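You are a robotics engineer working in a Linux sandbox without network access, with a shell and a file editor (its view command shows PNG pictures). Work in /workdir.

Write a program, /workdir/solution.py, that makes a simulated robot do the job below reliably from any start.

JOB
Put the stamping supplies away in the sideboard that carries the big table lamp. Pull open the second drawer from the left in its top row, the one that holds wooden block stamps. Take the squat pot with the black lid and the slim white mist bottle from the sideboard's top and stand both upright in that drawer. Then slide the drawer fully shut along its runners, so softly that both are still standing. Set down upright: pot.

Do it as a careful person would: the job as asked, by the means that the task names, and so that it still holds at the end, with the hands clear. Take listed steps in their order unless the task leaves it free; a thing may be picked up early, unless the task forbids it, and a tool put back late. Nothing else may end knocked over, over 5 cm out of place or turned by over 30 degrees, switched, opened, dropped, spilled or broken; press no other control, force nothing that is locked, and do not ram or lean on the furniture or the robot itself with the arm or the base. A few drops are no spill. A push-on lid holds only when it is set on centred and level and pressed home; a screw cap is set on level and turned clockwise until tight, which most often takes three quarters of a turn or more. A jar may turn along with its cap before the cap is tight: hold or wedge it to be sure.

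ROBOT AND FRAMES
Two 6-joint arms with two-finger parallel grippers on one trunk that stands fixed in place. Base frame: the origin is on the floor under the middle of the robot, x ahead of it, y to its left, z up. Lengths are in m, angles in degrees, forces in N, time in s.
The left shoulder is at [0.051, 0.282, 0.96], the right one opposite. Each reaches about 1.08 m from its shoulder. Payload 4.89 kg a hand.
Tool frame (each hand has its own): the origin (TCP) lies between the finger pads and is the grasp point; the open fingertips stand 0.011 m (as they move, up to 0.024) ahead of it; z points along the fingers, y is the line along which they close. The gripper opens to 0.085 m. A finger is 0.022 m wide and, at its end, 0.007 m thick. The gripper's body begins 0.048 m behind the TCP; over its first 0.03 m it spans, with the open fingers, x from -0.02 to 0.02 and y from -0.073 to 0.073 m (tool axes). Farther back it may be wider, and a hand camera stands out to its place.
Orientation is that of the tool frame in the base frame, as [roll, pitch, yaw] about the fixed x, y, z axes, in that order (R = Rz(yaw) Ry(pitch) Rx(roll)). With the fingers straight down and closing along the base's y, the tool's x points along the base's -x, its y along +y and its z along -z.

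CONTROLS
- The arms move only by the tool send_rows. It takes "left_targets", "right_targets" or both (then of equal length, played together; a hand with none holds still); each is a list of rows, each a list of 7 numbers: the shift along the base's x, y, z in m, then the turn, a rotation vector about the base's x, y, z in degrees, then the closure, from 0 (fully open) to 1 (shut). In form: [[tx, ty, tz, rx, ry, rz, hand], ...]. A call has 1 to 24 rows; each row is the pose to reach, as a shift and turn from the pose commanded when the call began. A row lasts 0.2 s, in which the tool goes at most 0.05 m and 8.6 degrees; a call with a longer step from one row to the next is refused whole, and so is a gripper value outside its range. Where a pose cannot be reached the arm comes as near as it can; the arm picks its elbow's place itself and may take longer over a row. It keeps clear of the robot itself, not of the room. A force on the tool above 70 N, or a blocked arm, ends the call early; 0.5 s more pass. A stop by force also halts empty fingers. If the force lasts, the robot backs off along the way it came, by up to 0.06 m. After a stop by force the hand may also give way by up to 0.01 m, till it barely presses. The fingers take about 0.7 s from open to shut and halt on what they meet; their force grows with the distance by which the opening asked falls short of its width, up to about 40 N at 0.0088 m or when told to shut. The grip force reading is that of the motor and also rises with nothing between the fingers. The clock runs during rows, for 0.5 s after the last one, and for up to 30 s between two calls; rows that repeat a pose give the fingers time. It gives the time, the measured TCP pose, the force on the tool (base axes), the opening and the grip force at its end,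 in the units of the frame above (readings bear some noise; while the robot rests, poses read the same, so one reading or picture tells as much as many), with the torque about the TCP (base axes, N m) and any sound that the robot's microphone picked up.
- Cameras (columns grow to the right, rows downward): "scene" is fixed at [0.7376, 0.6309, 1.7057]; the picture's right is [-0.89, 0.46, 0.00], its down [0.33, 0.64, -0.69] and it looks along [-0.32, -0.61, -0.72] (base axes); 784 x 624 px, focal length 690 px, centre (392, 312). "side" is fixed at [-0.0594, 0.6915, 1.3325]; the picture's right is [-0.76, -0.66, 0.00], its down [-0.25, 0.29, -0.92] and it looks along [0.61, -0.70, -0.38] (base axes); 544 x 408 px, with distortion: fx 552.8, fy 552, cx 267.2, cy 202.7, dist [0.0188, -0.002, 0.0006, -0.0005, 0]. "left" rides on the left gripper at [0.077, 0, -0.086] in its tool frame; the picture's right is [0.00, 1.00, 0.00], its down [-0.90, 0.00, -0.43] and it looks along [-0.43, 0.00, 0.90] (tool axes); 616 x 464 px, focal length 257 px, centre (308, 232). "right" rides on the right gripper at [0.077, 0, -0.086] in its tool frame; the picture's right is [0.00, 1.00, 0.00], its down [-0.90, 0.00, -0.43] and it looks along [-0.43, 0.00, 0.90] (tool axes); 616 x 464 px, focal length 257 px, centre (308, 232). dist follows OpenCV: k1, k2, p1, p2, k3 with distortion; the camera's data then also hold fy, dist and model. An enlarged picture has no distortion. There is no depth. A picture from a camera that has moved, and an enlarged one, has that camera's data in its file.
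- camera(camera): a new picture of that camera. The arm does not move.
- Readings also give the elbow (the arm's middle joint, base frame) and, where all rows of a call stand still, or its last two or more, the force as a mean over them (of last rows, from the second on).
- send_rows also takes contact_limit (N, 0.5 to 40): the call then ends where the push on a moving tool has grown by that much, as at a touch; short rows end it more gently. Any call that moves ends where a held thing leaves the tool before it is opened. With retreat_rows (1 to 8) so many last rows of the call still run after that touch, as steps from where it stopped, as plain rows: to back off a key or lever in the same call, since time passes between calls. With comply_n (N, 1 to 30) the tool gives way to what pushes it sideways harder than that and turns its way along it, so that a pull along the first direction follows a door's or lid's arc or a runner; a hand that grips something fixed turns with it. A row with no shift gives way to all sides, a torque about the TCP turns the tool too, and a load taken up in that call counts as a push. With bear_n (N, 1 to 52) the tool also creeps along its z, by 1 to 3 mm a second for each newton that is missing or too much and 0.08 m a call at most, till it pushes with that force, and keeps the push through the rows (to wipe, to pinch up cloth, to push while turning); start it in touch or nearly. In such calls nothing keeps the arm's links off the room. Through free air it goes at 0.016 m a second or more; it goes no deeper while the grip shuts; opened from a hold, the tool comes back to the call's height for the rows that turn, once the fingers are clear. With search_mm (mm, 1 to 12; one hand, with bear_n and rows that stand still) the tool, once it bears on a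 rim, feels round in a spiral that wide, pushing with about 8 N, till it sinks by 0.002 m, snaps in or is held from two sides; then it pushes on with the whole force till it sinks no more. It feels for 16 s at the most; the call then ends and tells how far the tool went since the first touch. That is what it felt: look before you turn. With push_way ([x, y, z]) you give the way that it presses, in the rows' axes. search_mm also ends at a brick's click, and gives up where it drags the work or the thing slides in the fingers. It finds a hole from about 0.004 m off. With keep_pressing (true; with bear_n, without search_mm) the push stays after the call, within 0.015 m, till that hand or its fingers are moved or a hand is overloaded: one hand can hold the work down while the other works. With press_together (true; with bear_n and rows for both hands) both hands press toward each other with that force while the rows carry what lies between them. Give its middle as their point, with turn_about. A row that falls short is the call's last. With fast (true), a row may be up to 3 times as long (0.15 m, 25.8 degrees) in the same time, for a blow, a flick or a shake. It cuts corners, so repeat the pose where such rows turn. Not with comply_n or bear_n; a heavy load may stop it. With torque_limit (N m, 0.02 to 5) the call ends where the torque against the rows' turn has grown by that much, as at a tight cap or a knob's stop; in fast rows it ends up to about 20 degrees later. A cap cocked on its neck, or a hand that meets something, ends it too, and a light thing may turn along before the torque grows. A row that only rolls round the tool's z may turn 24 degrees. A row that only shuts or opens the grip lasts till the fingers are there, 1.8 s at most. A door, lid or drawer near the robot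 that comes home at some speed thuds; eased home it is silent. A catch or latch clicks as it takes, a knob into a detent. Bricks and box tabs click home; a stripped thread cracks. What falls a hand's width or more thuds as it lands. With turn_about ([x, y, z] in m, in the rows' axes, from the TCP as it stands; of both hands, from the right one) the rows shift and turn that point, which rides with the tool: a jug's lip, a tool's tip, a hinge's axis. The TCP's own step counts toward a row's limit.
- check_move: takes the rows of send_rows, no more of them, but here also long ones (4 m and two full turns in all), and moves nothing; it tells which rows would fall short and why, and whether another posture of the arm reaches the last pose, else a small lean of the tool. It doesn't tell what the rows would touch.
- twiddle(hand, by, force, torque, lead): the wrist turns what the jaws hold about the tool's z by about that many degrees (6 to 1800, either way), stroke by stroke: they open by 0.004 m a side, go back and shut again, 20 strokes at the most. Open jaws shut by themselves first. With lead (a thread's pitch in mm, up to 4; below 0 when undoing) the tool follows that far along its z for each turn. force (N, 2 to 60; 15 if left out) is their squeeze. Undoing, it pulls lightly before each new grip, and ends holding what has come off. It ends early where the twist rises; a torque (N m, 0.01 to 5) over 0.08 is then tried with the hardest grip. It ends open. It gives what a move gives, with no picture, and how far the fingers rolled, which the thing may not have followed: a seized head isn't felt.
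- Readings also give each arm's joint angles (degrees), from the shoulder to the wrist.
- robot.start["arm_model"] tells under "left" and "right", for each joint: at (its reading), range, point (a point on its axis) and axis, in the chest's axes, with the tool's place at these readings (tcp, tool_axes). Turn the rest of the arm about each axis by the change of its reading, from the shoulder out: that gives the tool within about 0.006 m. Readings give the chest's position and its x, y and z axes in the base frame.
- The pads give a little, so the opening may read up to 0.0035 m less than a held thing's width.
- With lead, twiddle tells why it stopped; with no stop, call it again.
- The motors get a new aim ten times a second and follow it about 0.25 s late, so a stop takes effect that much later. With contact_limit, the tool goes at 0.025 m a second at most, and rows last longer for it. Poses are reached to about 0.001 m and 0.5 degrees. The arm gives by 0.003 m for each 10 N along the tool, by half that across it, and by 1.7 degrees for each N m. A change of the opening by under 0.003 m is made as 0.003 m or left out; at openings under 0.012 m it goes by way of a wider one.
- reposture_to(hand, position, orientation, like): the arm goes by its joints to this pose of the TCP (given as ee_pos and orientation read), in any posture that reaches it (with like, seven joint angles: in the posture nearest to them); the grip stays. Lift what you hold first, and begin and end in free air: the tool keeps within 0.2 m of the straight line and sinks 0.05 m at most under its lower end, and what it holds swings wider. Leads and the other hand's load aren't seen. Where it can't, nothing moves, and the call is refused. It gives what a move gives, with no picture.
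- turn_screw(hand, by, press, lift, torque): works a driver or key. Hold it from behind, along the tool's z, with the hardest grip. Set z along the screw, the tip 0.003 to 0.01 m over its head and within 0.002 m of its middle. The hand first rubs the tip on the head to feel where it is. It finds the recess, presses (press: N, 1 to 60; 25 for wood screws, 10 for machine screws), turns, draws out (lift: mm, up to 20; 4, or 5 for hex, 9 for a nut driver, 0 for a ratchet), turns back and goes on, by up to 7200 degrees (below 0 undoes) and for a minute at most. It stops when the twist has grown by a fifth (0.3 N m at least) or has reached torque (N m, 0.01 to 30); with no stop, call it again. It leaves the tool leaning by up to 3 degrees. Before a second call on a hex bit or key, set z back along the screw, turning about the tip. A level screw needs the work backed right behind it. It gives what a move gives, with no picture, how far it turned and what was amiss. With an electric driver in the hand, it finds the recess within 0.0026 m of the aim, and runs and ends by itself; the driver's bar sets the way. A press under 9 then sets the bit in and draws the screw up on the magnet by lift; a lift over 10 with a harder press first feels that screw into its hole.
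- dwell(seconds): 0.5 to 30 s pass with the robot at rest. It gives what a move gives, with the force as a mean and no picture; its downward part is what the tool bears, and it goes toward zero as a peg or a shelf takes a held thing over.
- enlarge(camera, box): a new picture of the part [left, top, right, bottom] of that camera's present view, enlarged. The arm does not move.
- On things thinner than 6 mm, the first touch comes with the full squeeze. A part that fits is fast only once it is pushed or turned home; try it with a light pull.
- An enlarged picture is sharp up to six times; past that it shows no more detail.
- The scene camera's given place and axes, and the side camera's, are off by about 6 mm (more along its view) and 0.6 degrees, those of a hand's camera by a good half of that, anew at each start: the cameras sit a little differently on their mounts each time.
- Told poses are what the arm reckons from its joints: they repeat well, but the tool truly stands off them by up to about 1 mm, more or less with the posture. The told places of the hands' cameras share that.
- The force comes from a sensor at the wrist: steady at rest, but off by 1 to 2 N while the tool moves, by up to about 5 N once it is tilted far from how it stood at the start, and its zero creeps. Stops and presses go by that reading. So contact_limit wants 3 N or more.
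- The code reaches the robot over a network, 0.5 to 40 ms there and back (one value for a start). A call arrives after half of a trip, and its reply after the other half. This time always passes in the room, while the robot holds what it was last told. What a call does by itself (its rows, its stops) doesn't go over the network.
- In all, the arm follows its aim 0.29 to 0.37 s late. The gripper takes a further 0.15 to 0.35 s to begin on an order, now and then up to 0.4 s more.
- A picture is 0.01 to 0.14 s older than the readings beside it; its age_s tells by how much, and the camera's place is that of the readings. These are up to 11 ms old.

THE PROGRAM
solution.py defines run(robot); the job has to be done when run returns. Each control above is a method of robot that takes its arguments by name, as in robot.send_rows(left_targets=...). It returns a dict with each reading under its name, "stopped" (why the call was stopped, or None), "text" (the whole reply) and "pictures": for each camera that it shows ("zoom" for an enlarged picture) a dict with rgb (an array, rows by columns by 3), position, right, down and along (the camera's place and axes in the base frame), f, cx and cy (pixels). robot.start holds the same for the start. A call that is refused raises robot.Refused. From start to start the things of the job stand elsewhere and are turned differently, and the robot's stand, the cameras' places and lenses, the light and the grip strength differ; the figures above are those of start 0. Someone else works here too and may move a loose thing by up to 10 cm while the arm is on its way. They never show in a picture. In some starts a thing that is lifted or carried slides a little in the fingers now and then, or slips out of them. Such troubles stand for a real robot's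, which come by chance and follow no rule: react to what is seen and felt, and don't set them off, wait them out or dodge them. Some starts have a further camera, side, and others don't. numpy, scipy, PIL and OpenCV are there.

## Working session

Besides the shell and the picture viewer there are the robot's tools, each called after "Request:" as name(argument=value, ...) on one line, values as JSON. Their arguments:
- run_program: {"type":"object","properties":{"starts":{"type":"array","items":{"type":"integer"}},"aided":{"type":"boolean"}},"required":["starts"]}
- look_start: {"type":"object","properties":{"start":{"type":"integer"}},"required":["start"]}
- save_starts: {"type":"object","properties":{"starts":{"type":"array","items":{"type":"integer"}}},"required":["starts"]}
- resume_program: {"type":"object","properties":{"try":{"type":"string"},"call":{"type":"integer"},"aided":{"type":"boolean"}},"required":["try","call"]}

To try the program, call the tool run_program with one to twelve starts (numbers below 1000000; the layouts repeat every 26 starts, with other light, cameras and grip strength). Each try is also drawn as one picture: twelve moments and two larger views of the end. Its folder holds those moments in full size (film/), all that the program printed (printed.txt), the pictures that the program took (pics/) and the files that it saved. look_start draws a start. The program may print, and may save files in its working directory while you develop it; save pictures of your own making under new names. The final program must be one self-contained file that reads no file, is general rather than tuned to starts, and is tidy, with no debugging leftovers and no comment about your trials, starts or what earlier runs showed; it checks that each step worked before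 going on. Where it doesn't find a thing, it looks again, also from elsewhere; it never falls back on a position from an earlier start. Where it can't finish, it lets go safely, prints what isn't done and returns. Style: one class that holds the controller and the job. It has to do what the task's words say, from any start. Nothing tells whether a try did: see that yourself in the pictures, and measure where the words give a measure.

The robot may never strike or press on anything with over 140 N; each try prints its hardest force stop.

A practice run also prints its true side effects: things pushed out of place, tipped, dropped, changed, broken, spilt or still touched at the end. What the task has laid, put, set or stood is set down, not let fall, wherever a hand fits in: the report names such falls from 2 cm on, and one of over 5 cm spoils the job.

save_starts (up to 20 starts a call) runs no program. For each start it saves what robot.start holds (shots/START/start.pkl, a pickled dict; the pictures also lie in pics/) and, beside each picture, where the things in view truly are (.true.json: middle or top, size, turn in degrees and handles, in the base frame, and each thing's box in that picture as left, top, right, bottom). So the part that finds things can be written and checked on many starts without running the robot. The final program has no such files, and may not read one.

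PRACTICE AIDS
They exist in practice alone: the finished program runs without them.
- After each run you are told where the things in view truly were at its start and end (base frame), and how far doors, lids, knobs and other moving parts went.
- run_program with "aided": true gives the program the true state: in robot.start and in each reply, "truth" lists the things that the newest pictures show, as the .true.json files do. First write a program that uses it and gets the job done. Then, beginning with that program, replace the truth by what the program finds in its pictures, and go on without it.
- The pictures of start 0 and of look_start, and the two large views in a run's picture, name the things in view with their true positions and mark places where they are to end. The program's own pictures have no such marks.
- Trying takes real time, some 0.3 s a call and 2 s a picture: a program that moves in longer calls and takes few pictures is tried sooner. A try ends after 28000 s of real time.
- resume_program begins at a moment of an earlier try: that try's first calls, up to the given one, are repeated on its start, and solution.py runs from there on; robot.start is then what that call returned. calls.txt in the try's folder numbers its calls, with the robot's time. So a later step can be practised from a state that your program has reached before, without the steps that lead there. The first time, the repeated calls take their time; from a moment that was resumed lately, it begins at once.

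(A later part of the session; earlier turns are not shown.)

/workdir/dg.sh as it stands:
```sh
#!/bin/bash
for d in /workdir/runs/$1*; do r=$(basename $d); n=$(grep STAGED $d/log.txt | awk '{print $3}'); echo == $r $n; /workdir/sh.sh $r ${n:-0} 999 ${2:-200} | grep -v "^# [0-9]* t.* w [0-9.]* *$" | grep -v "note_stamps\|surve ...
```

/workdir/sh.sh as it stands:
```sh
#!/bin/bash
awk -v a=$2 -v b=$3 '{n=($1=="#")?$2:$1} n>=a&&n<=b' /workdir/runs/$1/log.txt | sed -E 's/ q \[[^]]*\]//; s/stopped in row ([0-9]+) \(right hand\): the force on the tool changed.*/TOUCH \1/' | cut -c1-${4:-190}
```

Request:
run_program(starts=[46,26], aided=true)

```text
start 46: the program ran to its end; ended at 103 s after 76 calls; force stops 0; side effects: mister tipped; mister was dropped, not set down; ink mist bottle was let fall 26 cm into its place; picture: runs/017_start46/film.png
truly, at the start (base frame, m): lamp sideboard second upper drawer middle [0.71, 0.232, 0.813], slid to 0.0 (shut 0.0, open 0.26); primer pot middle [0.637, -0.607, 0.984], turned 72.0 degrees; ink mist bottle middle [0.7, -0.365, 1.017], turned 116.0 degrees; table lamp middle [0.79, 0.205, 1.162], turned -90.0 degrees; table lamp switch middle [0.789, 0.08, 1.01], turned to -12.0 degrees (shut -12.0, open 12.0); table lamp cord middle [0.77, 0.398, 0.964]
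truly, at the end (base frame, m): lamp sideboard second upper drawer middle [0.47, 0.232, 0.813], slid to 0.2402 (shut 0.0, open 0.26); primer pot middle [0.637, -0.607, 0.984], turned 72.0 degrees; lamp sideboard second upper drawer top [0.51, 0.232, 0.763], turned -90.0 degrees; ink mist bottle middle [0.513, 0.237, 0.784], turned -160.0 degrees; digit 1 key middle [0.723, -0.728, 1.019], slid to -0.0 (shut 0.0, open 0.009); letter q key middle [0.702, -0.739, 1.01], slid to -0.0 (shut 0.0, open 0.009); letter a key middle [0.681, -0.75, 1.001], slid to -0.0 (shut 0.0, open 0.009); digit 2 key middle [0.723, -0.75, 1.019], slid to -0.0 (shut 0.0, open 0.009); letter w key middle [0.702, -0.761, 1.01], slid to -0.0 (shut 0.0, open 0.009); letter z key middle [0.66, -0.761, 0.992], slid to -0.0 (shut 0.0, open 0.009); letter s key middle [0.681, -0.773, 1.001], slid to -0.0 (shut 0.0, open 0.009); digit 3 key middle [0.723, -0.773, 1.019], slid to -0.0 (shut 0.0, open 0.009); letter e key middle [0.702, -0.784, 1.01], slid to -0.0 (shut 0.0, open 0.009); letter x key middle [0.66, -0.784, 0.992], slid to -0.0 (shut 0.0, open 0.009); letter d key middle [0.681, -0.795, 1.001], slid to -0.0 (shut 0.0, open 0.009); digit 4 key middle [0.723, -0.795, 1.019], slid to -0.0 (shut 0.0, open 0.009)
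truly, parts that move: lamp sideboard second upper drawer slides from 0 (shut) to 260 (open) mm: 0 at the start, 0 to 240.2 on the way, 240.2 at the end; table lamp switch turns from -12 (shut) to 12 (open) degrees: -12 at the start, -12 to -12 on the way, -12 at the end; lamp sideboard second lower drawer slides from 0 (shut) to 260 (open) mm: 0 at the start, 0 to 0 on the way, 0 at the end; lamp sideboard third upper drawer slides from 0 (shut) to 260 (open) mm: 0 at the start, 0 to 0 on the way, 0 at the end; lamp sideboard first upper drawer slides from 0 (shut) to 260 (open) mm: 0 at the start, 0 to 0 on the way, 0 at the end; digit 1 key slides from 0 (shut) to 9 (open) mm: -0 at the start, -0 to -0 on the way, -0 at the end; letter q key slides from 0 (shut) to 9 (open) mm: -0 at the start, -0 to -0 on the way, -0 at the end; letter a key slides from 0 (shut) to 9 (open) mm: -0 at the start, -0 to -0 on the way, -0 at the end
Not done: stand the pot and the bottle in the drawer; shut the drawer

start 26: the program ran to its end; ended at 398 s after 287 calls; force stops 1, the hardest at 259 N; side effects: mister tipped; picture: runs/017_start26/film.png
truly, at the start (base frame, m): lamp sideboard second upper drawer middle [0.76, 0.282, 0.813], slid to 0.0 (shut 0.0, open 0.26); primer pot middle [0.667, -0.353, 0.984], turned -145.0 degrees; ink mist bottle middle [0.728, -0.453, 1.017], turned -138.0 degrees; table lamp middle [0.84, 0.255, 1.162], turned -90.0 degrees
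truly, at the end (base frame, m): lamp sideboard second upper drawer middle [0.538, 0.282, 0.813], slid to 0.2223 (shut 0.0, open 0.26); primer pot middle [0.499, 0.383, 0.797], turned -39.0 degrees; lamp sideboard second upper drawer top [0.578, 0.282, 0.763], turned -90.0 degrees; ink mist bottle middle [0.725, -0.011, 0.971], turned -166.0 degrees; star block stamp middle [0.643, 0.39, 0.805], turned -90.0 degrees; star block stamp middle [0.643, 0.32, 0.805], turned -90.0 degrees; star block stamp middle [0.643, 0.39, 0.777], turned -94.0 degrees; flower block stamp middle [0.644, 0.319, 0.777], turned -90.0 degrees; fern block stamp middle [0.643, 0.24, 0.805], turned -90.0 degrees; flower block stamp middle [0.642, 0.244, 0.777], turned -90.0 degrees; table lamp cord middle [0.82, 0.447, 0.964]; table lamp middle [0.84, 0.255, 1.162], turned -90.0 degrees; table lamp plug middle [0.88, 0.5, 0.985], turned -90.0 degrees; lamp sideboard first upper drawer middle [0.76, 0.645, 0.813], slid to 0.0 (shut 0.0, open 0.26); slate paperweight middle [0.7, 0.73, 0.954], turned -80.0 degrees; table lamp switch middle [0.839, 0.129, 1.01], turned to -12.0 degrees (shut -12.0, open 12.0)
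truly, parts that move: lamp sideboard second upper drawer slides from 0 (shut) to 260 (open) mm: 0 at the start, 0 to 240.4 on the way, 222.3 at the end; table lamp switch turns from -12 (shut) to 12 (open) degrees: -12 at the start, -12 to -12 on the way, -12 at the end; lamp sideboard second lower drawer slides from 0 (shut) to 260 (open) mm: 0 at the start, 0 to 0 on the way, 0 at the end; lamp sideboard third upper drawer slides from 0 (shut) to 260 (open) mm: 0 at the start, 0 to 0 on the way, 0 at the end; lamp sideboard first upper drawer slides from 0 (shut) to 260 (open) mm: 0 at the start, 0 to 0 on the way, 0 at the end; digit 1 key slides from 0 (shut) to 9 (open) mm: -0 at the start, -0 to -0 on the way, -0 at the end; letter q key slides from 0 (shut) to 9 (open) mm: -0 at the start, -0 to -0 on the way, -0 at the end; letter a key slides from 0 (shut) to 9 (open) mm: -0 at the start, -0 to -0 on the way, -0 at the end
Not done: stand the pot and the bottle in the drawer; shut the drawer
```

```bash
cd /workdir && ./dg.sh 017 190 30
```

```text
== 017_start26 140
 140 bring False 
 142 let_go False 
 146 recognise bottle [-0.1 0.019 0.783] up 0.0 mark 0.98 err [-0. -1. -1.] tilt 89; pot [-0.106 0.1 0.763] up 1.0 mark 0.93 err [-0. 0. 0.] tilt 0; 
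 146 plan_grasp bottle heading -76 tilt 15 open 0.085 
 159 pick True 
 159 plan_landing None 
 159 bring False 
 159 plan_landing [ 0.06 -0.31 1.025] -36 
# 161 t 225.6 r 12 [ 0.0383 -0.2795 1.094 ] F [1.1, -1.5, -3.7] w 0.0396 ["right hand out of reach, approached as far as the arm can: row 7 (row 7: the arm would meet the robot's body; shor
 161 bring False 
# 165 t 235.4 r 4 [ 0.088 -0.2508 0.9812] F [33.7, -55.6, 14.4] w 0.0532 ['the right forearm leant on something, up to 519 N', 'hardest press of base, trunk or arm so far: 516 N', 'stops s
# 166 t 237.2 r 9 [ 0.0959 -0.2447 0.9856] F [10.7, -6.1, -1.2] w 0.0584 ['the right forearm leant on something, up to 501 N', 'hardest press of base, trunk or arm so far: 516 N', 'stops so
 166 let_go True 
 167 recognise pot [-0.106 0.1 0.763] up 1.0 mark 0.93 err [-26. 0. 0.] tilt 0; 
# 169 t 241.4 r 14 [ 0.0297 -0.6004 1.2995] F [0.0, -0.5, -0.7] w 0.0624 ['the right forearm leant on something, up to 15 N', 'hardest press of base, trunk or arm so far: 516 N', 'stops so 
# 170 t 242.7 r 1 [ 0.0297 -0.6004 1.2995] F [0.3, -0.3, -0.8] w 0.0852 ['hardest press of base, trunk or arm so far: 516 N', 'stops so far: 2, the hardest at 259 N']
 171 recognise pot [-0.106 0.1 0.763] up 1.0 mark 0.93 err [-27. 0. 0.] tilt 0; bottle [ 0.106 -0.228 0.97 ] up 0.0 mark 0.93 err [-1. -1. -1.] tilt 89; 
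 171 plan_grasp None cpu 4.9
# 173 t 249.2 r 3 [ 0.0302 -0.5993 1.3004] F [0.1, -0.7, -0.6] w 0.0852 ['hardest press of base, trunk or arm so far: 516 N', 'stops so far: 2, the hardest at 259 N']
 174 recognise pot [-0.106 0.1 0.763] up 1.0 mark 0.93 err [-27. 0. 0.] tilt 0; bottle [ 0.105 -0.227 0.97 ] up 0.0 mark 0.93 err [-1. -1. -1.] tilt 89; 
# 176 t 251.7 r 7 [ 0.0305 -0.7804 1.2398] F [-0.1, -0.8, 0.0] w 0.0852 ['hardest press of base, trunk or arm so far: 516 N', 'stops so far: 2, the hardest at 259 N']
 177 recognise pot [-0.106 0.1 0.763] up 1.0 mark 0.93 err [-27. 0. 0.] tilt 0; bottle [ 0.105 -0.227 0.97 ] up 0.0 mark 0.93 err [-1. -1. -1.] tilt 89; 
 177 plan_grasp pot heading 90 tilt 22 open 0.066 
# 178 t 253.4 r 1 [ 0.0305 -0.7802 1.2398] F [-0.1, -0.6, 0.1] w 0.0664 ['hardest press of base, trunk or arm so far: 516 N', 'stops so far: 2, the hardest at 259 N']
# 180 t 258.9 r 24 [-0.1041 0.0768 1.1019] F [-0.7, -0.4, 0.9] w 0.0664 ['hardest press of base, trunk or arm so far: 516 N', 'stops so far: 2, the hardest at 259 N']
# 181 t 261.0 r 7 [-0.1059 0.0898 0.9532] F [-0.6, -0.8, 1.3] w 0.0664 ['hardest press of base, trunk or arm so far: 516 N', 'stops so far: 2, the hardest at 259 N']
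 182 track None pot [-0.08 0.1 0.763] up 1.0 mark 0.96 err [-1. -0. 0.] tilt 0; 
# 183 t 262.6 r 4 [-0.106 0.0823 0.9718] F [-0.7, -0.4, 1.2] w 0.0664 ['hardest press of base, trunk or arm so far: 516 N', 'stops so far: 2, the hardest at 259 N']
# 184 t 263.9 r 3 [-0.106 0.0824 0.9718] F [-0.6, -0.5, 0.9] w 0.0664 ['hardest press of base, trunk or arm so far: 516 N', 'stops so far: 2, the hardest at 259 N']
 184 pick False 
== 017_start46 58
 58 bring False 
 60 let_go False 
 64 recognise pot [ 0.078 -0.834 0.95 ] up 1.0 mark 0.75 err [0. 6. 0.] tilt 0; bottle [-0.075 0.073 0.783] up 0.0 mark 0.98 err [-3. 6. -1.] tilt 89; 
 64 plan_grasp None 
 67 recognise bottle [-0.075 0.073 0.783] up 0.0 mark 0.98 err [-3. 6. -1.] tilt 89; pot [ 0.077 -0.833 0.95 ] up 1.0 mark 0.73 err [0. 6. 0.] tilt 0; 
 70 plan_grasp None 
 73 recognise bottle [-0.075 0.073 0.783] up 0.0 mark 0.98 err [-3. 6. -1.] tilt 89; pot [ 0.078 -0.832 0.95 ] up 1.0 mark 0.72 err [0. 7. 0.] tilt 0; 
 76 plan_grasp None 
 76 stow_things False 
```

```bash
cd /workdir && ls && wc -l src/*.py && cat src/head.py src/motion.py
```

```text
base.py
chk.py
dg.sh
e1.py
ev.py
geo.py
h1.py
h2.py
h3.py
h4.py
k1.py
kin.py
lg.py
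mk.sh
mont.py
off.py
p1.py
p2.py
p3.py
p4.py
p4l.py
p5.py
p6.py
p7.py
pics
runs
s1.py
s2.py
s3.py
scen.py
sh.sh
shots
solution.py
src
src_011
start0
summ.py
t.py
t10.py
t11.py
t12.py
t13.py
t14.py
t15.py
t16.py
t2.py
t3.py
t4.py
t5.py
t6.py
t7.py
t8.py
t9.py
v
w1.py
w2.py
w3.py
w3g.py
w4.py
w5.py
   76 src/dev.py
   95 src/head.py
  268 src/job.py
   97 src/job0.py
  214 src/motion.py
  102 src/plan.py
  292 src/sight.py
    4 src/tail.py
 1148 total
"""Put the primer pot and the mist bottle away in the sideboard's stamp drawer.

The left hand's camera finds the sideboard; the right hand does the work. From then
on all places are in the sideboard's frame: its origin is on the floor under the middle
of the shut drawer's handle, x points into the sideboard, y to the left and z up.
A pose is a pair of the TCP's place and the tool's axes.
"""
from functools import partial
from types import SimpleNamespace

import cv2
import numpy as np
from scipy.spatial.transform import Rotation

UP = np.array([0.0, 0.0, 1.0])

# The furniture.
TOP, DRAWER_FLOOR = 0.95, 0.763
HANDLE, HANDLE_ROD = np.array([0.0, 0.0, 0.86]), 0.0115
DRAWER_PITCH, STROKE = 0.3625, 0.24
ROOM = [  # boxes that the arm keeps out of
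    [(0.018, -2.0, 0.0), (0.50, 0.55, TOP)],         # carcass and window sill
    [(-0.006, -2.0, 0.85), (0.02, -0.30, 0.87)],     # the neighbours' handles
    [(0.50, -2.0, 0.0), (0.60, 1.0, 2.5)],           # window
    [(0.117, -0.287, 1.05), (0.347, 0.233, 1.375)],  # lamp shade
    [(0.165, -0.175, TOP), (0.30, 0.25, 1.05)],      # lamp foot
    [(0.07, -1.30, TOP), (0.42, -0.925, 1.02)],      # typewriter keys
    [(0.22, -1.33, TOP), (0.42, -0.90, 1.11)],       # typewriter carriage
]
DRAWER = [  # the same for the drawer, when shut
    [(0.033, -0.172, 0.755), (0.053, 0.172, 0.935)],    # front
    [(0.05, -0.168, 0.755), (0.40, -0.152, 0.885)],     # right wall
    [(0.05, 0.152, 0.755), (0.40, 0.168, 0.885)],       # left wall
    [(0.05, -0.16, 0.74), (0.40, 0.16, DRAWER_FLOOR)],  # floor
]
STANDING_ROOM = [(0.02, -0.92, TOP), (0.42, 0.2, 1.09)]  # where loose things may be
STAMP_HEIGHT = 0.028

# The things: outline as (height, radius), the heights that are light, dark and where bands meet,
# the width, the height at which the pads take them and the hand's tilts for that.
THINGS = {
    "pot": SimpleNamespace(
        outline=np.array([(0, 0.025), (0.018, 0.026), (0.053, 0.0255), (0.068, 0.0267)]),
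        light=[0.023, 0.030, 0.037, 0.044], dark=[0.011, 0.061], bands=[0.0065, 0.018, 0.055],
        width=0.054, hold=0.031, tilts=(22, 26, 10, 45)),
    "bottle": SimpleNamespace(
        outline=np.array([(0, 0.0197), (0.087, 0.0209), (0.1005, 0.0103), (0.135, 0.011)]),
        light=[0.015, 0.035, 0.055, 0.075, 0.105, 0.125], dark=[], bands=[],
        width=0.042, hold=0.064, tilts=(32, 45)),
}

# The right arm (its shoulder in the base frame) and its hand.
SHOULDER = np.array([0.06, -0.42, 0.96])
UPPER_ARM, FOREARM, WRIST_OFFSET, WRIST_LINK, TOOL_LENGTH = 0.425, 0.392, 0.134, 0.1, 0.242
FULL_OPENING, CALIBRATION_OPENING, HANDLE_OPENING = 0.085, 0.034, 0.028
PADS = np.array([0.0, 0.0, 0.008])  # the point between the pads that holds a thing
FINGER_EDGES = [  # one side's outline at the calibration opening: from, to, inward
    [(0.0131, 0.0568, -0.0517), (0.0155, 0.0458, -0.0297), (0, -1, -0.6)],
    [(0.0128, 0.0276, -0.0149), (0.0112, 0.0282, 0.0057), (0, -1, 0)],
    [(0.0101, 0.0180, 0.0204), (0.0101, 0.0200, 0.0204), (0, 0, -1)],
    [(-0.011, 0.0171, 0.0170), (-0.011, 0.0173, -0.0119), (0, 1, 0)],
    [(0.0104, 0.0047, -0.0493), (0.0110, 0.0087, -0.0490), (0, 0, -1)],
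]

# Stations of the hands as (x, y, z, tilt, heading); the left hand's are in the base frame.
LEFT_VIEWS = [(0.36, 0.45, 1.27, 15, 0), (0.34, 0.55, 1.2, 20, 0), (0.33, 0.35, 1.32, 10, 0)]
LEFT_PARKING = [(0.36, 0.62, 1.3, 0, 20), (0.17, 0.75, 1.3, 0, 70), (-0.03, 0.75, 1.3, 0, 100)]
VIEWS = {
    TOP: [(0.03, -0.6, 1.3, 28, 0), (0.03, -0.78, 1.24, 22, 10), (0.02, -0.4, 1.24, 22, -10),
          (-0.02, -0.15, 1.2, 20, 10)],
    DRAWER_FLOOR: [(-0.09, -0.05, 1.1, 15, 40), (-0.055, -0.06, 1.1, 15, 90)],
}
GATE = (-0.1, -0.3, 1.16, 25, 20)
LANE = [(0.07, -0.34, 10), (0.065, -0.1, 20)]  # a carried thing's way past the lamp: x, y, heading
FAR_SPOTS, NEAR_SPOTS = (0.1, 0.085, 0.07), (0.025, 0.04, 0.01, 0.055, -0.005)  # y in the drawer
HOVER = 0.19  # a hand this far over a support is above both things
GOOD_MATCH, FAIR_MATCH = 0.55, 0.3
YAW_NOISE = 1.5  # degrees by which a square row of handles may look askew


class PutAway:
    """The controller and the job."""

    def __init__(self, robot):
        self.robot = robot
        self.state = dict(robot.start)
        self.closure = {"left": 0.0, "right": 0.0}
        self.mount = {"left": np.zeros(3), "right": np.zeros(3)}  # the cameras' own errors
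        self.origin, self.axes = np.zeros(3), np.eye(3)
        self.opened = 0.0
        self.stamps = {TOP: [], DRAWER_FLOOR: []}
        self.seen = {}  # by name: foot, axis and support
        self.held = None  # foot and axis in the tool frame
        self.placed = set()
        self.misses = 0

    # ---------------------------------------------------------------- geometry

    @staticmethod
    def unit(vectors):
        return vectors / (np.linalg.norm(vectors, axis=-1, keepdims=True) + 1e-12)

    @staticmethod
    def grid(*ranges):
        return np.stack(np.meshgrid(*ranges, indexing="ij"), axis=-1).reshape(-1, len(ranges))

    @staticmethod
    def spin(degrees):
        return Rotation.from_euler("z", degrees, degrees=True).as_matrix()

    @staticmethod
    def tool_axes(along, closing):
        return np.column_stack([np.cross(closing, along), closing, along])

    def leaning(self, tilt, heading):
        """Fingers down, then tilted to point toward the heading; the camera trails."""
        t = np.radians(tilt)
        return self.spin(heading) @ self.tool_axes([np.sin(t), 0, -np.cos(t)], [0, 1, 0])

    @staticmethod
    def heading(a):
        return np.degrees(np.arctan2(-a[0, 1], a[1, 1]))

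    @staticmethod
    def stands(thing):
        return thing.axis[2] > 0.9

    def station(self, x, y, z, tilt, heading):
        return np.array([x, y, z]), self.leaning(tilt, heading)

    @staticmethod
    def raised(pose, height):
        return np.r_[pose[0][:2], max(pose[0][2], height)], pose[1]

    def handle_pose(self, back=0.0):
        """The grip on the handle's rod: from above and from the right, where the arm has room."""
        pitch, slant = np.radians([45, 37])
        front = np.array([np.cos(pitch), 0, -np.sin(pitch)])
        along = np.cos(slant) * front + [0, np.sin(slant), 0]
        axes = self.tool_axes(along, [np.sin(pitch), 0, np.cos(pitch)])
        return HANDLE - [self.opened, 0, 0] - (back + 0.005) * along, axes

    def holding(self, load, foot, heading):
        """The pose that has a held thing upright with its foot at a place."""
        side = self.unit([0, 1, 0] - load.axis[1] * load.axis)
        a = self.spin(heading) @ np.array([np.cross(side, load.axis), side, load.axis])
        return foot - a @ load.foot, a

    def way_out(self, pose, support):
        """From a grasp: a little back along the fingers, then straight up."""
        back = (pose[0] - 0.02 * pose[1][:, 2], pose[1])
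        return [pose, back, self.raised(back, support + HOVER)]

    @staticmethod
    def trace(path, step, turn, ease=False):
        """The poses along a path, at most step metres and turn degrees apart."""
        poses = []
        for (p, a), (q, b) in zip(path, path[1:]):
            twist = Rotation.from_matrix(b @ a.T).as_rotvec()
            count = max(np.linalg.norm(q - p) / step, np.degrees(np.linalg.norm(twist)) / turn)
            if count < 0.01:
                continue
            k = np.arange(np.ceil(count) + 2 * ease)
            shares = np.cumsum(np.minimum(np.minimum(k + 1, len(k) - k), 3 if ease else 1))
            shares = shares[:, None] / shares[-1]
            poses += zip(p + shares * (q - p), Rotation.from_rotvec(shares * twist).as_matrix() @ a)
        return poses

    # ---------------------------------------------------------------- controller

    def pose(self, hand="right"):
        turn = Rotation.from_euler("xyz", self.state[f"{hand}_orientation"], degrees=True)
        place = np.array(self.state[f"{hand}_ee_pos"]) - self.origin
        return self.axes.T @ place, self.axes.T @ turn.as_matrix()

    def width(self):
        return self.state["right_width"]

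    def support(self):
        """The surface under the right hand."""
        x, y, _ = self.pose()[0]
        return DRAWER_FLOOR if x < 0.02 and y > -0.2 else TOP

    def rows(self, poses, hand="right"):
        p, a = self.pose(hand)
        turns = [Rotation.from_matrix(b @ a.T).as_rotvec(degrees=True) for _, b in poses]
        return {f"{hand}_targets": [
            [*(self.axes @ (q - p)).tolist(), *(self.axes @ turn).tolist(), self.closure[hand]]
            for (q, _), turn in zip(poses, turns)]}

    def move(self, *path, hand="right", step=0.04, turn=7.0, **limits):
        """Follow a path. Tells whether its end was reached with no stop."""
        poses = self.trace([self.pose(hand), *path], step, turn, ease=not limits)
        for first in range(0, len(poses), 24):
            part = poses[first:first + 24]
            self.state.update(self.robot.send_rows(**self.rows(part, hand), **limits))
            (p, a), (q, b) = self.pose(hand), part[-1]
            if (self.state["stopped"] or np.linalg.norm(q - p) > 0.008
                    or Rotation.from_matrix(b @ a.T).magnitude() > np.radians(1.5)):
                return False
        return True

    def fingers(self, opening):
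        closure = float(np.clip(1 - opening / FULL_OPENING, 0, 1))
        if abs(closure - self.closure["right"]) > 0.001:
            self.closure["right"] = closure
            self.state.update(self.robot.send_rows(**self.rows([self.pose()])))

    def reachable(self, path):
        return "fall short" not in self.robot.check_move(**self.rows(path))["text"]

    def travel(self, goal, opening):
        """Take the empty hand through free air, by the first way that keeps well clear,
        and have it there with the fingers at an opening."""
        self.fingers(min(opening, FULL_OPENING * (1 - self.closure["right"])))
        here, gate = self.pose(), self.station(*GATE)
        rise, above = (self.raised(pose, 1.1) for pose in (here, goal))
        ways = [[goal], [rise, goal], [above, goal], [rise, above, goal], [rise, gate, goal],
                [rise, gate, above, goal]]
        gaps = [self.clearance([here, *way], self.width(), wary=True) for way in ways]
        least = np.clip(self.clearance([here], self.width(), wary=True) - 0.002, -0.03, 0)
        for index in np.argsort(-np.minimum(gaps, 0.02).round(3), kind="stable"):
            if gaps[index] > least and self.reachable(ways[index]):
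                arrived = self.move(*ways[index])
                if arrived:
                    self.fingers(opening)
                return arrived
        return False

    def back_off(self, opening):
        """Open the fingers and draw the hand straight back."""
        self.fingers(opening)
        p, a = self.pose()
        self.move((p - 0.06 * a[:, 2], a), step=0.012)

    def withdraw(self):
        """Take the open hand off what it stands round, up into free air."""
        _, back, above = self.way_out(self.pose(), self.support())
        self.move(back, step=0.012)
        self.move(above, step=0.025)

    # ---------------------------------------------------------------- clearance

    def arm_balls(self, p, a):
        """The right arm's wrist and forearm as balls for each pose; None if one is out of reach."""
        shoulder = self.axes.T @ (SHOULDER - self.origin)
        along = a[:, :, 2]
        wrist = p - TOOL_LENGTH * along
        dx, dy, _ = (wrist - shoulder).T
        swing = np.arctan2(dy, dx) - np.arcsin(np.minimum(WRIST_OFFSET / np.hypot(dx, dy), 1))
        side = np.column_stack([-np.sin(swing), np.cos(swing), 0 * swing])
        back = self.unit(np.cross(side, along))
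        knee = wrist + WRIST_LINK * back
        end = knee - WRIST_OFFSET * side
        span = np.linalg.norm(end - shoulder, axis=1, keepdims=True)
        if (np.hypot(dx, dy).min() < 2 * WRIST_OFFSET
                or np.abs((side * along).sum(axis=1)).max() > 0.95
                or (back * a[:, :, 0]).sum(axis=1).min() < np.cos(np.radians(168))
                or span.min() < 0.2 or span.max() > UPPER_ARM + FOREARM - 0.012):
            return None
        line = (end - shoulder) / span
        out = (span ** 2 + UPPER_ARM ** 2 - FOREARM ** 2) / (2 * span)
        elbow = shoulder + out * line + np.sqrt(UPPER_ARM ** 2 - out ** 2) * np.cross(line, side)
        joints = [wrist - 0.025 * along, (wrist + knee) / 2, knee + 0.018 * back, knee, (knee + end) / 2]
        forearm = [end + share * (elbow - end) for share in (0.0, 0.1, 0.2, 0.3, 0.45, 0.6, 0.8)]
        return np.hstack([np.insert(np.stack(centres, axis=1), 3, radius, axis=2)
                          for centres, radius in ((joints, 0.042), (forearm, 0.061))])

    @staticmethod
    def hand_balls(opening):
        """The gripper and its camera as balls (x, y, z, radius) in the tool frame."""
        y = opening / 2
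        balls = [(0.08, 0, -0.098, 0.023), (0.05, 0, -0.114, 0.012), (-0.042, 0, -0.1, 0.023),
                 (0, 0, -0.075, 0.027)]
        balls += [(0, 0, z, 0.041) for z in (-0.11, -0.14, -0.17, -0.2, -0.23)]
        for s in (-1, 1):
            balls += [(x, s * (y + 0.003), 0.018 - 6 * y ** 2, 0.005) for x in (-0.007, 0.007)]
            balls += [(0, s * (y + 0.006), -0.004, 0.012), (0, s * (y + 0.009), -0.028, 0.016),
                      (0, s * (0.028 + 0.6 * y), -0.058, 0.02), (0, s * 0.04, -0.088, 0.02)]
        return np.array(balls)

    @staticmethod
    def thing_balls(thing):
        heights, radii = THINGS[thing.name].outline.T
        along = np.linspace(radii[0], heights[-1] - 0.7 * radii[-1], 7)
        centres = thing.foot + np.outer(along, thing.axis)
        return np.column_stack([centres, np.interp(along, heights, radii)])

    def obstacles(self, wary):
        boxes = [*ROOM, *(np.array(DRAWER) - [self.opened, 0, 0])]
        boxes += [[(x - 0.03, y - 0.03, TOP), (x + 0.03, y + 0.03, z)] for x, y, z in self.stamps[TOP]]
        boxes += [[(x - 0.028, y - 0.1, DRAWER_FLOOR), (x + 0.028, y + 0.1, z)]
                  for x, y, z in self.stamps[DRAWER_FLOOR]]
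        return np.array(boxes + [STANDING_ROOM] * wary)

    def clearance(self, path, opening, but=None, load=None, wary=False):
        """The least gap that arm, hand and load keep along a path; -1 if it is out of reach."""
        p, a = map(np.array, zip(path[0], *self.trace(path, 0.015, 6.0)))
        arm = self.arm_balls(p, a)
        if arm is None:
            return -1.0
        own = np.vstack([self.hand_balls(opening), *([self.thing_balls(load)] if load else [])])
        centres = np.hstack([arm[..., :3], p[:, None] + own[:, :3] @ a.transpose(0, 2, 1)])[:, :, None]
        low, high = self.obstacles(wary).transpose(1, 0, 2)
        gaps = [np.linalg.norm(centres - np.clip(centres, low, high), axis=3)]
        for other in (self.thing_balls(thing) for thing in self.seen.values() if thing.name != but):
            gaps.append(np.linalg.norm(centres - other[:, :3], axis=3) - other[:, 3] - 0.004)
        radii = np.r_[arm[0, :, 3], own[:, 3]]
        return float((np.concatenate(gaps, axis=2).min(axis=2) - radii).min())
```

```bash
cd /workdir && cat src/plan.py
```

```text
    # ---------------------------------------------------------------- planning

    @staticmethod
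    def choose(options, wanted, least):
        """Of (gap, plan) pairs, the first plan with the wanted gap, else the roomiest, or None."""
        best = None
        for gap, plan in options:
            if gap >= wanted:
                return plan
            if gap > least:
                least, best = gap + 0.001, plan
        return best

    def plan_grasp(self, thing):
        """How to take a thing so that it can go on from there, or None."""
        shape = THINGS[thing.name]
        upright = self.stands(thing)
        if upright:
            liked = (10, 40, -20)[self.misses % 3]
            headings = sorted(range(-120, 121, 15), key=lambda heading: abs(heading - liked))
            turns = [self.leaning(tilt, heading) for tilt in shape.tilts for heading in headings]
        else:
            heading = np.degrees(np.arctan2(thing.axis[1], thing.axis[0]))
            rolls = Rotation.from_rotvec(np.outer([0, 12, -12, 24, -24, 36, -36], thing.axis), degrees=True)
            turns = [roll @ self.leaning(sign * tilt, heading + 90 + 90 * sign)
                     for roll in rolls.as_matrix() for tilt in (45, 30, 15, 0) for sign in (-1, 1)]

        def options():
            for a in turns:
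                p = thing.foot + shape.hold * thing.axis - a @ PADS
                path = self.way_out((p, a), thing.support)
                load = SimpleNamespace(name=thing.name, foot=a.T @ (thing.foot - p), axis=a.T @ thing.axis)
                for opening in (FULL_OPENING, shape.width + 0.012):
                    gap = self.clearance(path, opening, thing.name)
                    if gap > 0 and (upright or self.plan_landing(path[0], load, TOP)):
                        yield gap, SimpleNamespace(thing=thing, path=path, opening=opening, load=load)

        return self.choose(options(), 0.012 if upright else 0.004, 0.002)

    @staticmethod
    def length(stops):
        """The length of a route; the last column is the heading, and a degree counts as a millimetre."""
        steps = np.diff(stops, axis=0)
        return np.hypot(np.hypot(steps[:, 0], steps[:, 1]), 0.001 * steps[:, -1]).sum()

    def plan_route(self, pose, load):
        """Stops (x, y, z, heading) that take a thing, as low as can be, to the edge over the drawer."""
        start = np.r_[(pose[0] + pose[1] @ load.foot)[:2], self.heading(pose[1])]
        lane = [stop for stop in LANE[:-1] if stop[1] > start[1] + 0.02] + LANE[-1:]
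        chance = np.random.default_rng(0)
        detours = [chance.uniform((0.06, -0.88, -45), (0.3, -0.33, 100), (count, 3))
                   for count in [0] + [1] * 150 + [2] * 600]
        routes = sorted((np.vstack([start, detour, lane]) for detour in detours), key=self.length)

        def gap(stops):
            path = [self.holding(load, stop[:3], stop[3]) for stop in stops]
            return self.clearance(path, THINGS[load.name].width, load.name, load)

        first = np.insert(start, 2, TOP + 0.02)
        wanted = np.clip(gap([first]) - 0.002, 0.001, 0.014)
        for lift in (0.02, 0.045, 0.09, 0.155):
            for route in routes[:150]:
                stops = np.insert(route, 2, TOP + lift, axis=1)
                if gap([first, *stops]) > wanted:
                    return stops
        return None

    def plan_landing(self, pose, load, support):
        """The way from a pose to a free spot on a support, with the held thing upright; or None."""
        p, a = pose
        width = THINGS[load.name].width
        swing = 0.06 * (1 - (a @ load.axis)[2])

        def options(choices):
            for x, y, heading in choices:
                spot = np.array([x, y, support])
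                landed = self.holding(load, spot, heading)
                gap = self.clearance(self.way_out(landed, support), width + 0.02, load.name)
                if gap > 0:
                    near = self.raised(landed, landed[0][2] + 0.018)
                    height = max(near[0][2] + swing, p[2])
                    path = [self.raised(pose, height), self.raised(near, height),
                            self.raised(near, min(height, landed[0][2] + 0.075))]
                    if support == TOP and p[2] < TOP:  # the arm reaches that high only further right
                        path[:1] = [self.raised(pose, DRAWER_FLOOR + HOVER),
                                    (np.array([p[0], min(p[1], -0.08), height]), a)]
                    gap = min(gap, self.clearance([*path, near], width, load.name, load),
                              self.clearance([pose, path[0]], width, load.name) + 0.008)
                    yield gap, path

        if support == TOP:
            here = (p + a @ PADS)[:2]
            spots = np.vstack([here, self.grid([0.06, 0.1, 0.15, 0.2], np.arange(-0.85, -0.3, 0.06))])
            spots = sorted(spots[spots[:, 0] > 0.045], key=lambda spot: np.linalg.norm(spot - here))
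            headings = self.heading(a) + np.array(sorted(range(-180, 180, 20), key=abs))
            groups = [self.grid([x], [y], headings) for x, y in spots]
        else:
            depths = np.array([0.135, 0.125, 0.145, 0.16, 0.11]) - self.opened
            spots = NEAR_SPOTS + FAR_SPOTS if self.things_on(DRAWER_FLOOR) else FAR_SPOTS
            groups = [self.grid(depths, [y], [105, 112, 98, 120, 90]) for y in spots]
        return next(filter(None, (self.choose(options(group), 0.018, 0.008) for group in groups)), None)
```

```bash
cd /workdir && cat src/job.py
```

```text
    # ---------------------------------------------------------------- the drawer

    def find_sideboard(self):
        """Count the top row's handles from its left end and set the frame on the second."""
        for view in LEFT_VIEWS:
            self.move(self.station(*view), hand="left")
            row = self.see_handle_row()
            if len(row):
                break
        parked = self.move(*(self.station(*stop) for stop in LEFT_PARKING), hand="left")
        if not (parked and len(row)):
            return False
        dx, dy, _ = row[0] - row[-1]
        yaw = np.degrees(np.arctan2(-dx, dy))
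        self.origin, self.axes = row[1] * [1, 1, 0], self.spin(yaw if abs(yaw) > YAW_NOISE else 0)
        return True

    def find_handle(self):
        """Look at the handle from before it, if need be from other distances."""
        for back in (0.06, 0.09, 0.04):
            place = self.see_handle() if self.travel(self.handle_pose(back), HANDLE_OPENING) else None
            if place is not None:
                return place
        return None

    def gauge_drawer(self):
        """See how far the drawer stands open."""
        place = self.find_handle()
        if place is not None:
            self.opened = -place[0]
        return place is not None

    def take_handle(self):
        if not self.move(self.handle_pose(), step=0.005, contact_limit=8):
            return False
        self.fingers(0)
        return abs(self.width() - HANDLE_ROD) < 0.005

    def slide(self, goal, step, **limits):
        """Move the gripped drawer along its runners. Tells whether nothing stopped it."""
        p, a = self.pose()
        self.move((p + [self.opened - goal, 0, 0], a), step=step, **limits)
        self.opened += p[0] - self.pose()[0][0]
        return not self.state["stopped"] and self.width() > HANDLE_ROD / 2

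    def open_drawer(self):
        for back in (0.08, 0.12):
            if self.travel(self.handle_pose(back), CALIBRATION_OPENING) and self.calibrate(self.look()):
                break
        place = self.find_handle()
        if place is None:
            return False
        self.origin += self.axes @ (place - HANDLE)
        for _ in range(3):
            if self.take_handle():
                for _ in range(4):
                    if self.opened > STROKE - 0.002 or not self.slide(STROKE, 0.012):
                        break
            self.back_off(HANDLE_OPENING)
            if self.gauge_drawer() and self.opened > STROKE - 0.015:
                return self.holds_stamps()
        return False

    def holds_stamps(self):
        for view in VIEWS[DRAWER_FLOOR]:
            if not self.stamps[DRAWER_FLOOR] and self.travel(self.station(*view), FULL_OPENING):
                self.note_stamps(self.look_at(DRAWER_FLOOR))
        return bool(self.stamps[DRAWER_FLOOR])

    def push_home(self):
        """Push the gripped drawer in slowly and creep the last stretch, till it is felt to be home."""
        if self.opened > 0.01 and not self.slide(0.008, 0.008):
            return False
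        for _ in range(6):
            before = self.opened
            free = self.slide(before - 0.0095, 0.0004, contact_limit=10)
            if not free and before - self.opened < 0.001:
                return self.width() > HANDLE_ROD / 2
        return False

    def shut_drawer(self):
        if not self.gauge_drawer():
            return False
        for _ in range(3):
            home = self.take_handle() and self.push_home()
            self.back_off(HANDLE_OPENING)
            if self.gauge_drawer() and home and self.opened < 0.005:
                return self.move(self.handle_pose(0.14))
        return False

    # ---------------------------------------------------------------- the things

    def things_on(self, support):
        return [thing for thing in self.seen.values() if thing.support == support]

    def forget(self, support):
        """Things on a support may have moved: they are to be looked for again."""
        for thing in self.things_on(support):
            del self.seen[thing.name]

    def survey(self):
        """Look over the top afresh, for the things and for the stamps that lie among them."""
        self.forget(TOP)
        self.stamps[TOP] = []
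        for station in VIEWS[TOP][:2]:
            if self.travel(self.station(*station), FULL_OPENING):
                view = self.look_at(TOP)
                self.recognise(view)
                self.note_stamps(view)

    def locate(self):
        """Look for the missing things from more and more places, beginning near the hand."""
        near = self.support()
        if near == TOP and self.missing():
            self.recognise(self.look_at(TOP))
        stations = [(rank > 0, support != near, rank, support)
                    for support, views in VIEWS.items() for rank in range(len(views))]
        for *_, rank, support in sorted(stations):
            if self.missing() and self.travel(self.station(*VIEWS[support][rank]), FULL_OPENING):
                self.recognise(self.look_at(support))

    def pick(self, grasp):
        """Come down round a thing, looking all the way, and shut the fingers on it."""
        thing, (goal, back, above) = grasp.thing, grasp.path
        if not self.travel(above, grasp.opening):
            return False
        for p, a in [*self.trace([above, back], 0.04, 90), goal]:
            shift = self.track(self.look_at(thing.support), thing)
            if shift is None or not self.move((p + shift, a), step=0.005, contact_limit=5):
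                self.withdraw()
                return False
        self.fingers(0)
        if abs(self.width() - THINGS[thing.name].width) > 0.008:
            self.fingers(grasp.opening)
            self.withdraw()
            return False
        self.held = grasp.load
        del self.seen[thing.name]
        self.placed.discard(thing.name)
        return True

    def holds(self):
        return self.held is not None and self.width() > 0.016

    def check_hold(self):
        """Look how the held thing sits. False if it has left the fingers."""
        if self.holds():
            self.see_hold()
        return self.holds()

    def height(self, support):
        """How high the held thing's foot is over a support."""
        p, a = self.pose()
        return (p + a @ self.held.foot)[2] - support

    def carry(self):
        """Take the held thing over the top in short legs. False once it has shifted in the fingers."""
        stops = self.plan_route(self.pose(), self.held)
        if stops is None:
            return False
        foot, axis = self.held.foot, self.held.axis
        path = [self.holding(self.held, stop[:3], stop[3]) for stop in stops]
        for leg in self.trace([self.pose(), *path], 0.12, 45):
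            if not (self.move(leg, step=0.016, turn=5) and self.check_hold()):
                return False
            if np.linalg.norm(self.held.foot - foot) > 0.012 or self.held.axis @ axis < 0.99:
                return False
        return True

    def bring(self, support):
        """Take the held thing, upright, to just over a free spot of a support."""
        for _ in range(3):
            axis = self.held.axis
            path = self.plan_landing(self.pose(), self.held, support) if self.holds() else None
            if path is None or not (self.move(*path, step=0.025) and self.check_hold()):
                return False
            if self.held.axis @ axis > 0.99:
                return True
        return False

    def let_go(self):
        """Lower what is held till it is felt to stand, open the fingers and take the hand away.
        Tells whether it was set down so."""
        support, down = self.support(), False
        for limit in (4, 6, 8):
            if self.holds() and not down:
                p, a = self.pose()
                self.move((p - (self.height(support) + 0.02) * UP, a), step=0.004, contact_limit=limit)
                down = self.state["stopped"] and self.check_hold() and self.height(support) < 0.007
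        if self.holds():
            self.fingers(THINGS[self.held.name].width + 0.02)
        self.held = None
        self.withdraw()
        self.forget(support)
        return down

    def deliver(self, thing):
        """Stand the held thing in the drawer. It is first stood on the top, to be taken anew, if it
        lay there, if it shifts on the way or if the other one has fallen over in the drawer."""
        upright = self.stands(thing)
        if (all(map(self.stands, self.things_on(DRAWER_FLOOR)))
                and (thing.support == DRAWER_FLOOR or (upright and self.carry()))
                and self.bring(DRAWER_FLOOR)):
            if self.let_go():
                self.placed.add(thing.name)
            return
        if not (upright and self.support() == TOP and self.height(TOP) < 0.025):
            self.bring(TOP)
        self.let_go()

    def effort(self, grasp):
        """How far and, above all, how high a thing has to be carried."""
        if grasp.thing.support != TOP or not self.stands(grasp.thing):
            return 0.0
        stops = self.plan_route(grasp.path[0], grasp.load)
        return np.inf if stops is None else self.length(stops) + 20 * (stops[0, 2] - TOP)

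    def stowed(self):
        """The things that were set down in the drawer and have been seen to stand there."""
        return self.placed & {thing.name for thing in self.things_on(DRAWER_FLOOR) if self.stands(thing)}

    def next_grasp(self):
        """The easiest grasp on a thing not yet stowed; what has fallen into the drawer comes first."""
        waiting = [self.seen[name] for name in THINGS if name in self.seen.keys() - self.stowed()]
        inside = [thing for thing in waiting if thing.support == DRAWER_FLOOR]
        return min(filter(None, map(self.plan_grasp, inside or waiting)), key=self.effort, default=None)

    def stow_things(self):
        for _ in range(3):
            self.survey()
            for _ in range(6):
                self.locate()
                grasp = self.next_grasp()
                if grasp is None:
                    break
                if self.pick(grasp):
                    self.deliver(grasp.thing)
                else:
                    self.misses += 1
                    self.forget(grasp.thing.support)
            if len(self.stowed()) == len(THINGS):
                return True
            if not self.missing():
                self.placed.clear()  # the stowed thing may be what blocks the other
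        return False

    # ---------------------------------------------------------------- the job

    def run(self):
        steps = [("find the drawer", self.find_sideboard),
                 ("pull open the drawer with the block stamps", self.open_drawer),
                 ("stand the pot and the bottle in the drawer", self.stow_things),
                 ("shut the drawer", self.shut_drawer)]
        for index, (_, step) in enumerate(steps):
            try:
                done = step()
            except self.robot.Refused as refusal:
                print("A call was refused:", refusal)
                done = False
                if self.held:
                    self.let_go()
                else:
                    self.back_off(self.width() + 0.016)
            if not done:
                print("Not done:", "; ".join(words for words, _ in steps[index:]))
                return
        print("The pot and the bottle stand in the drawer, and it is shut.")
```

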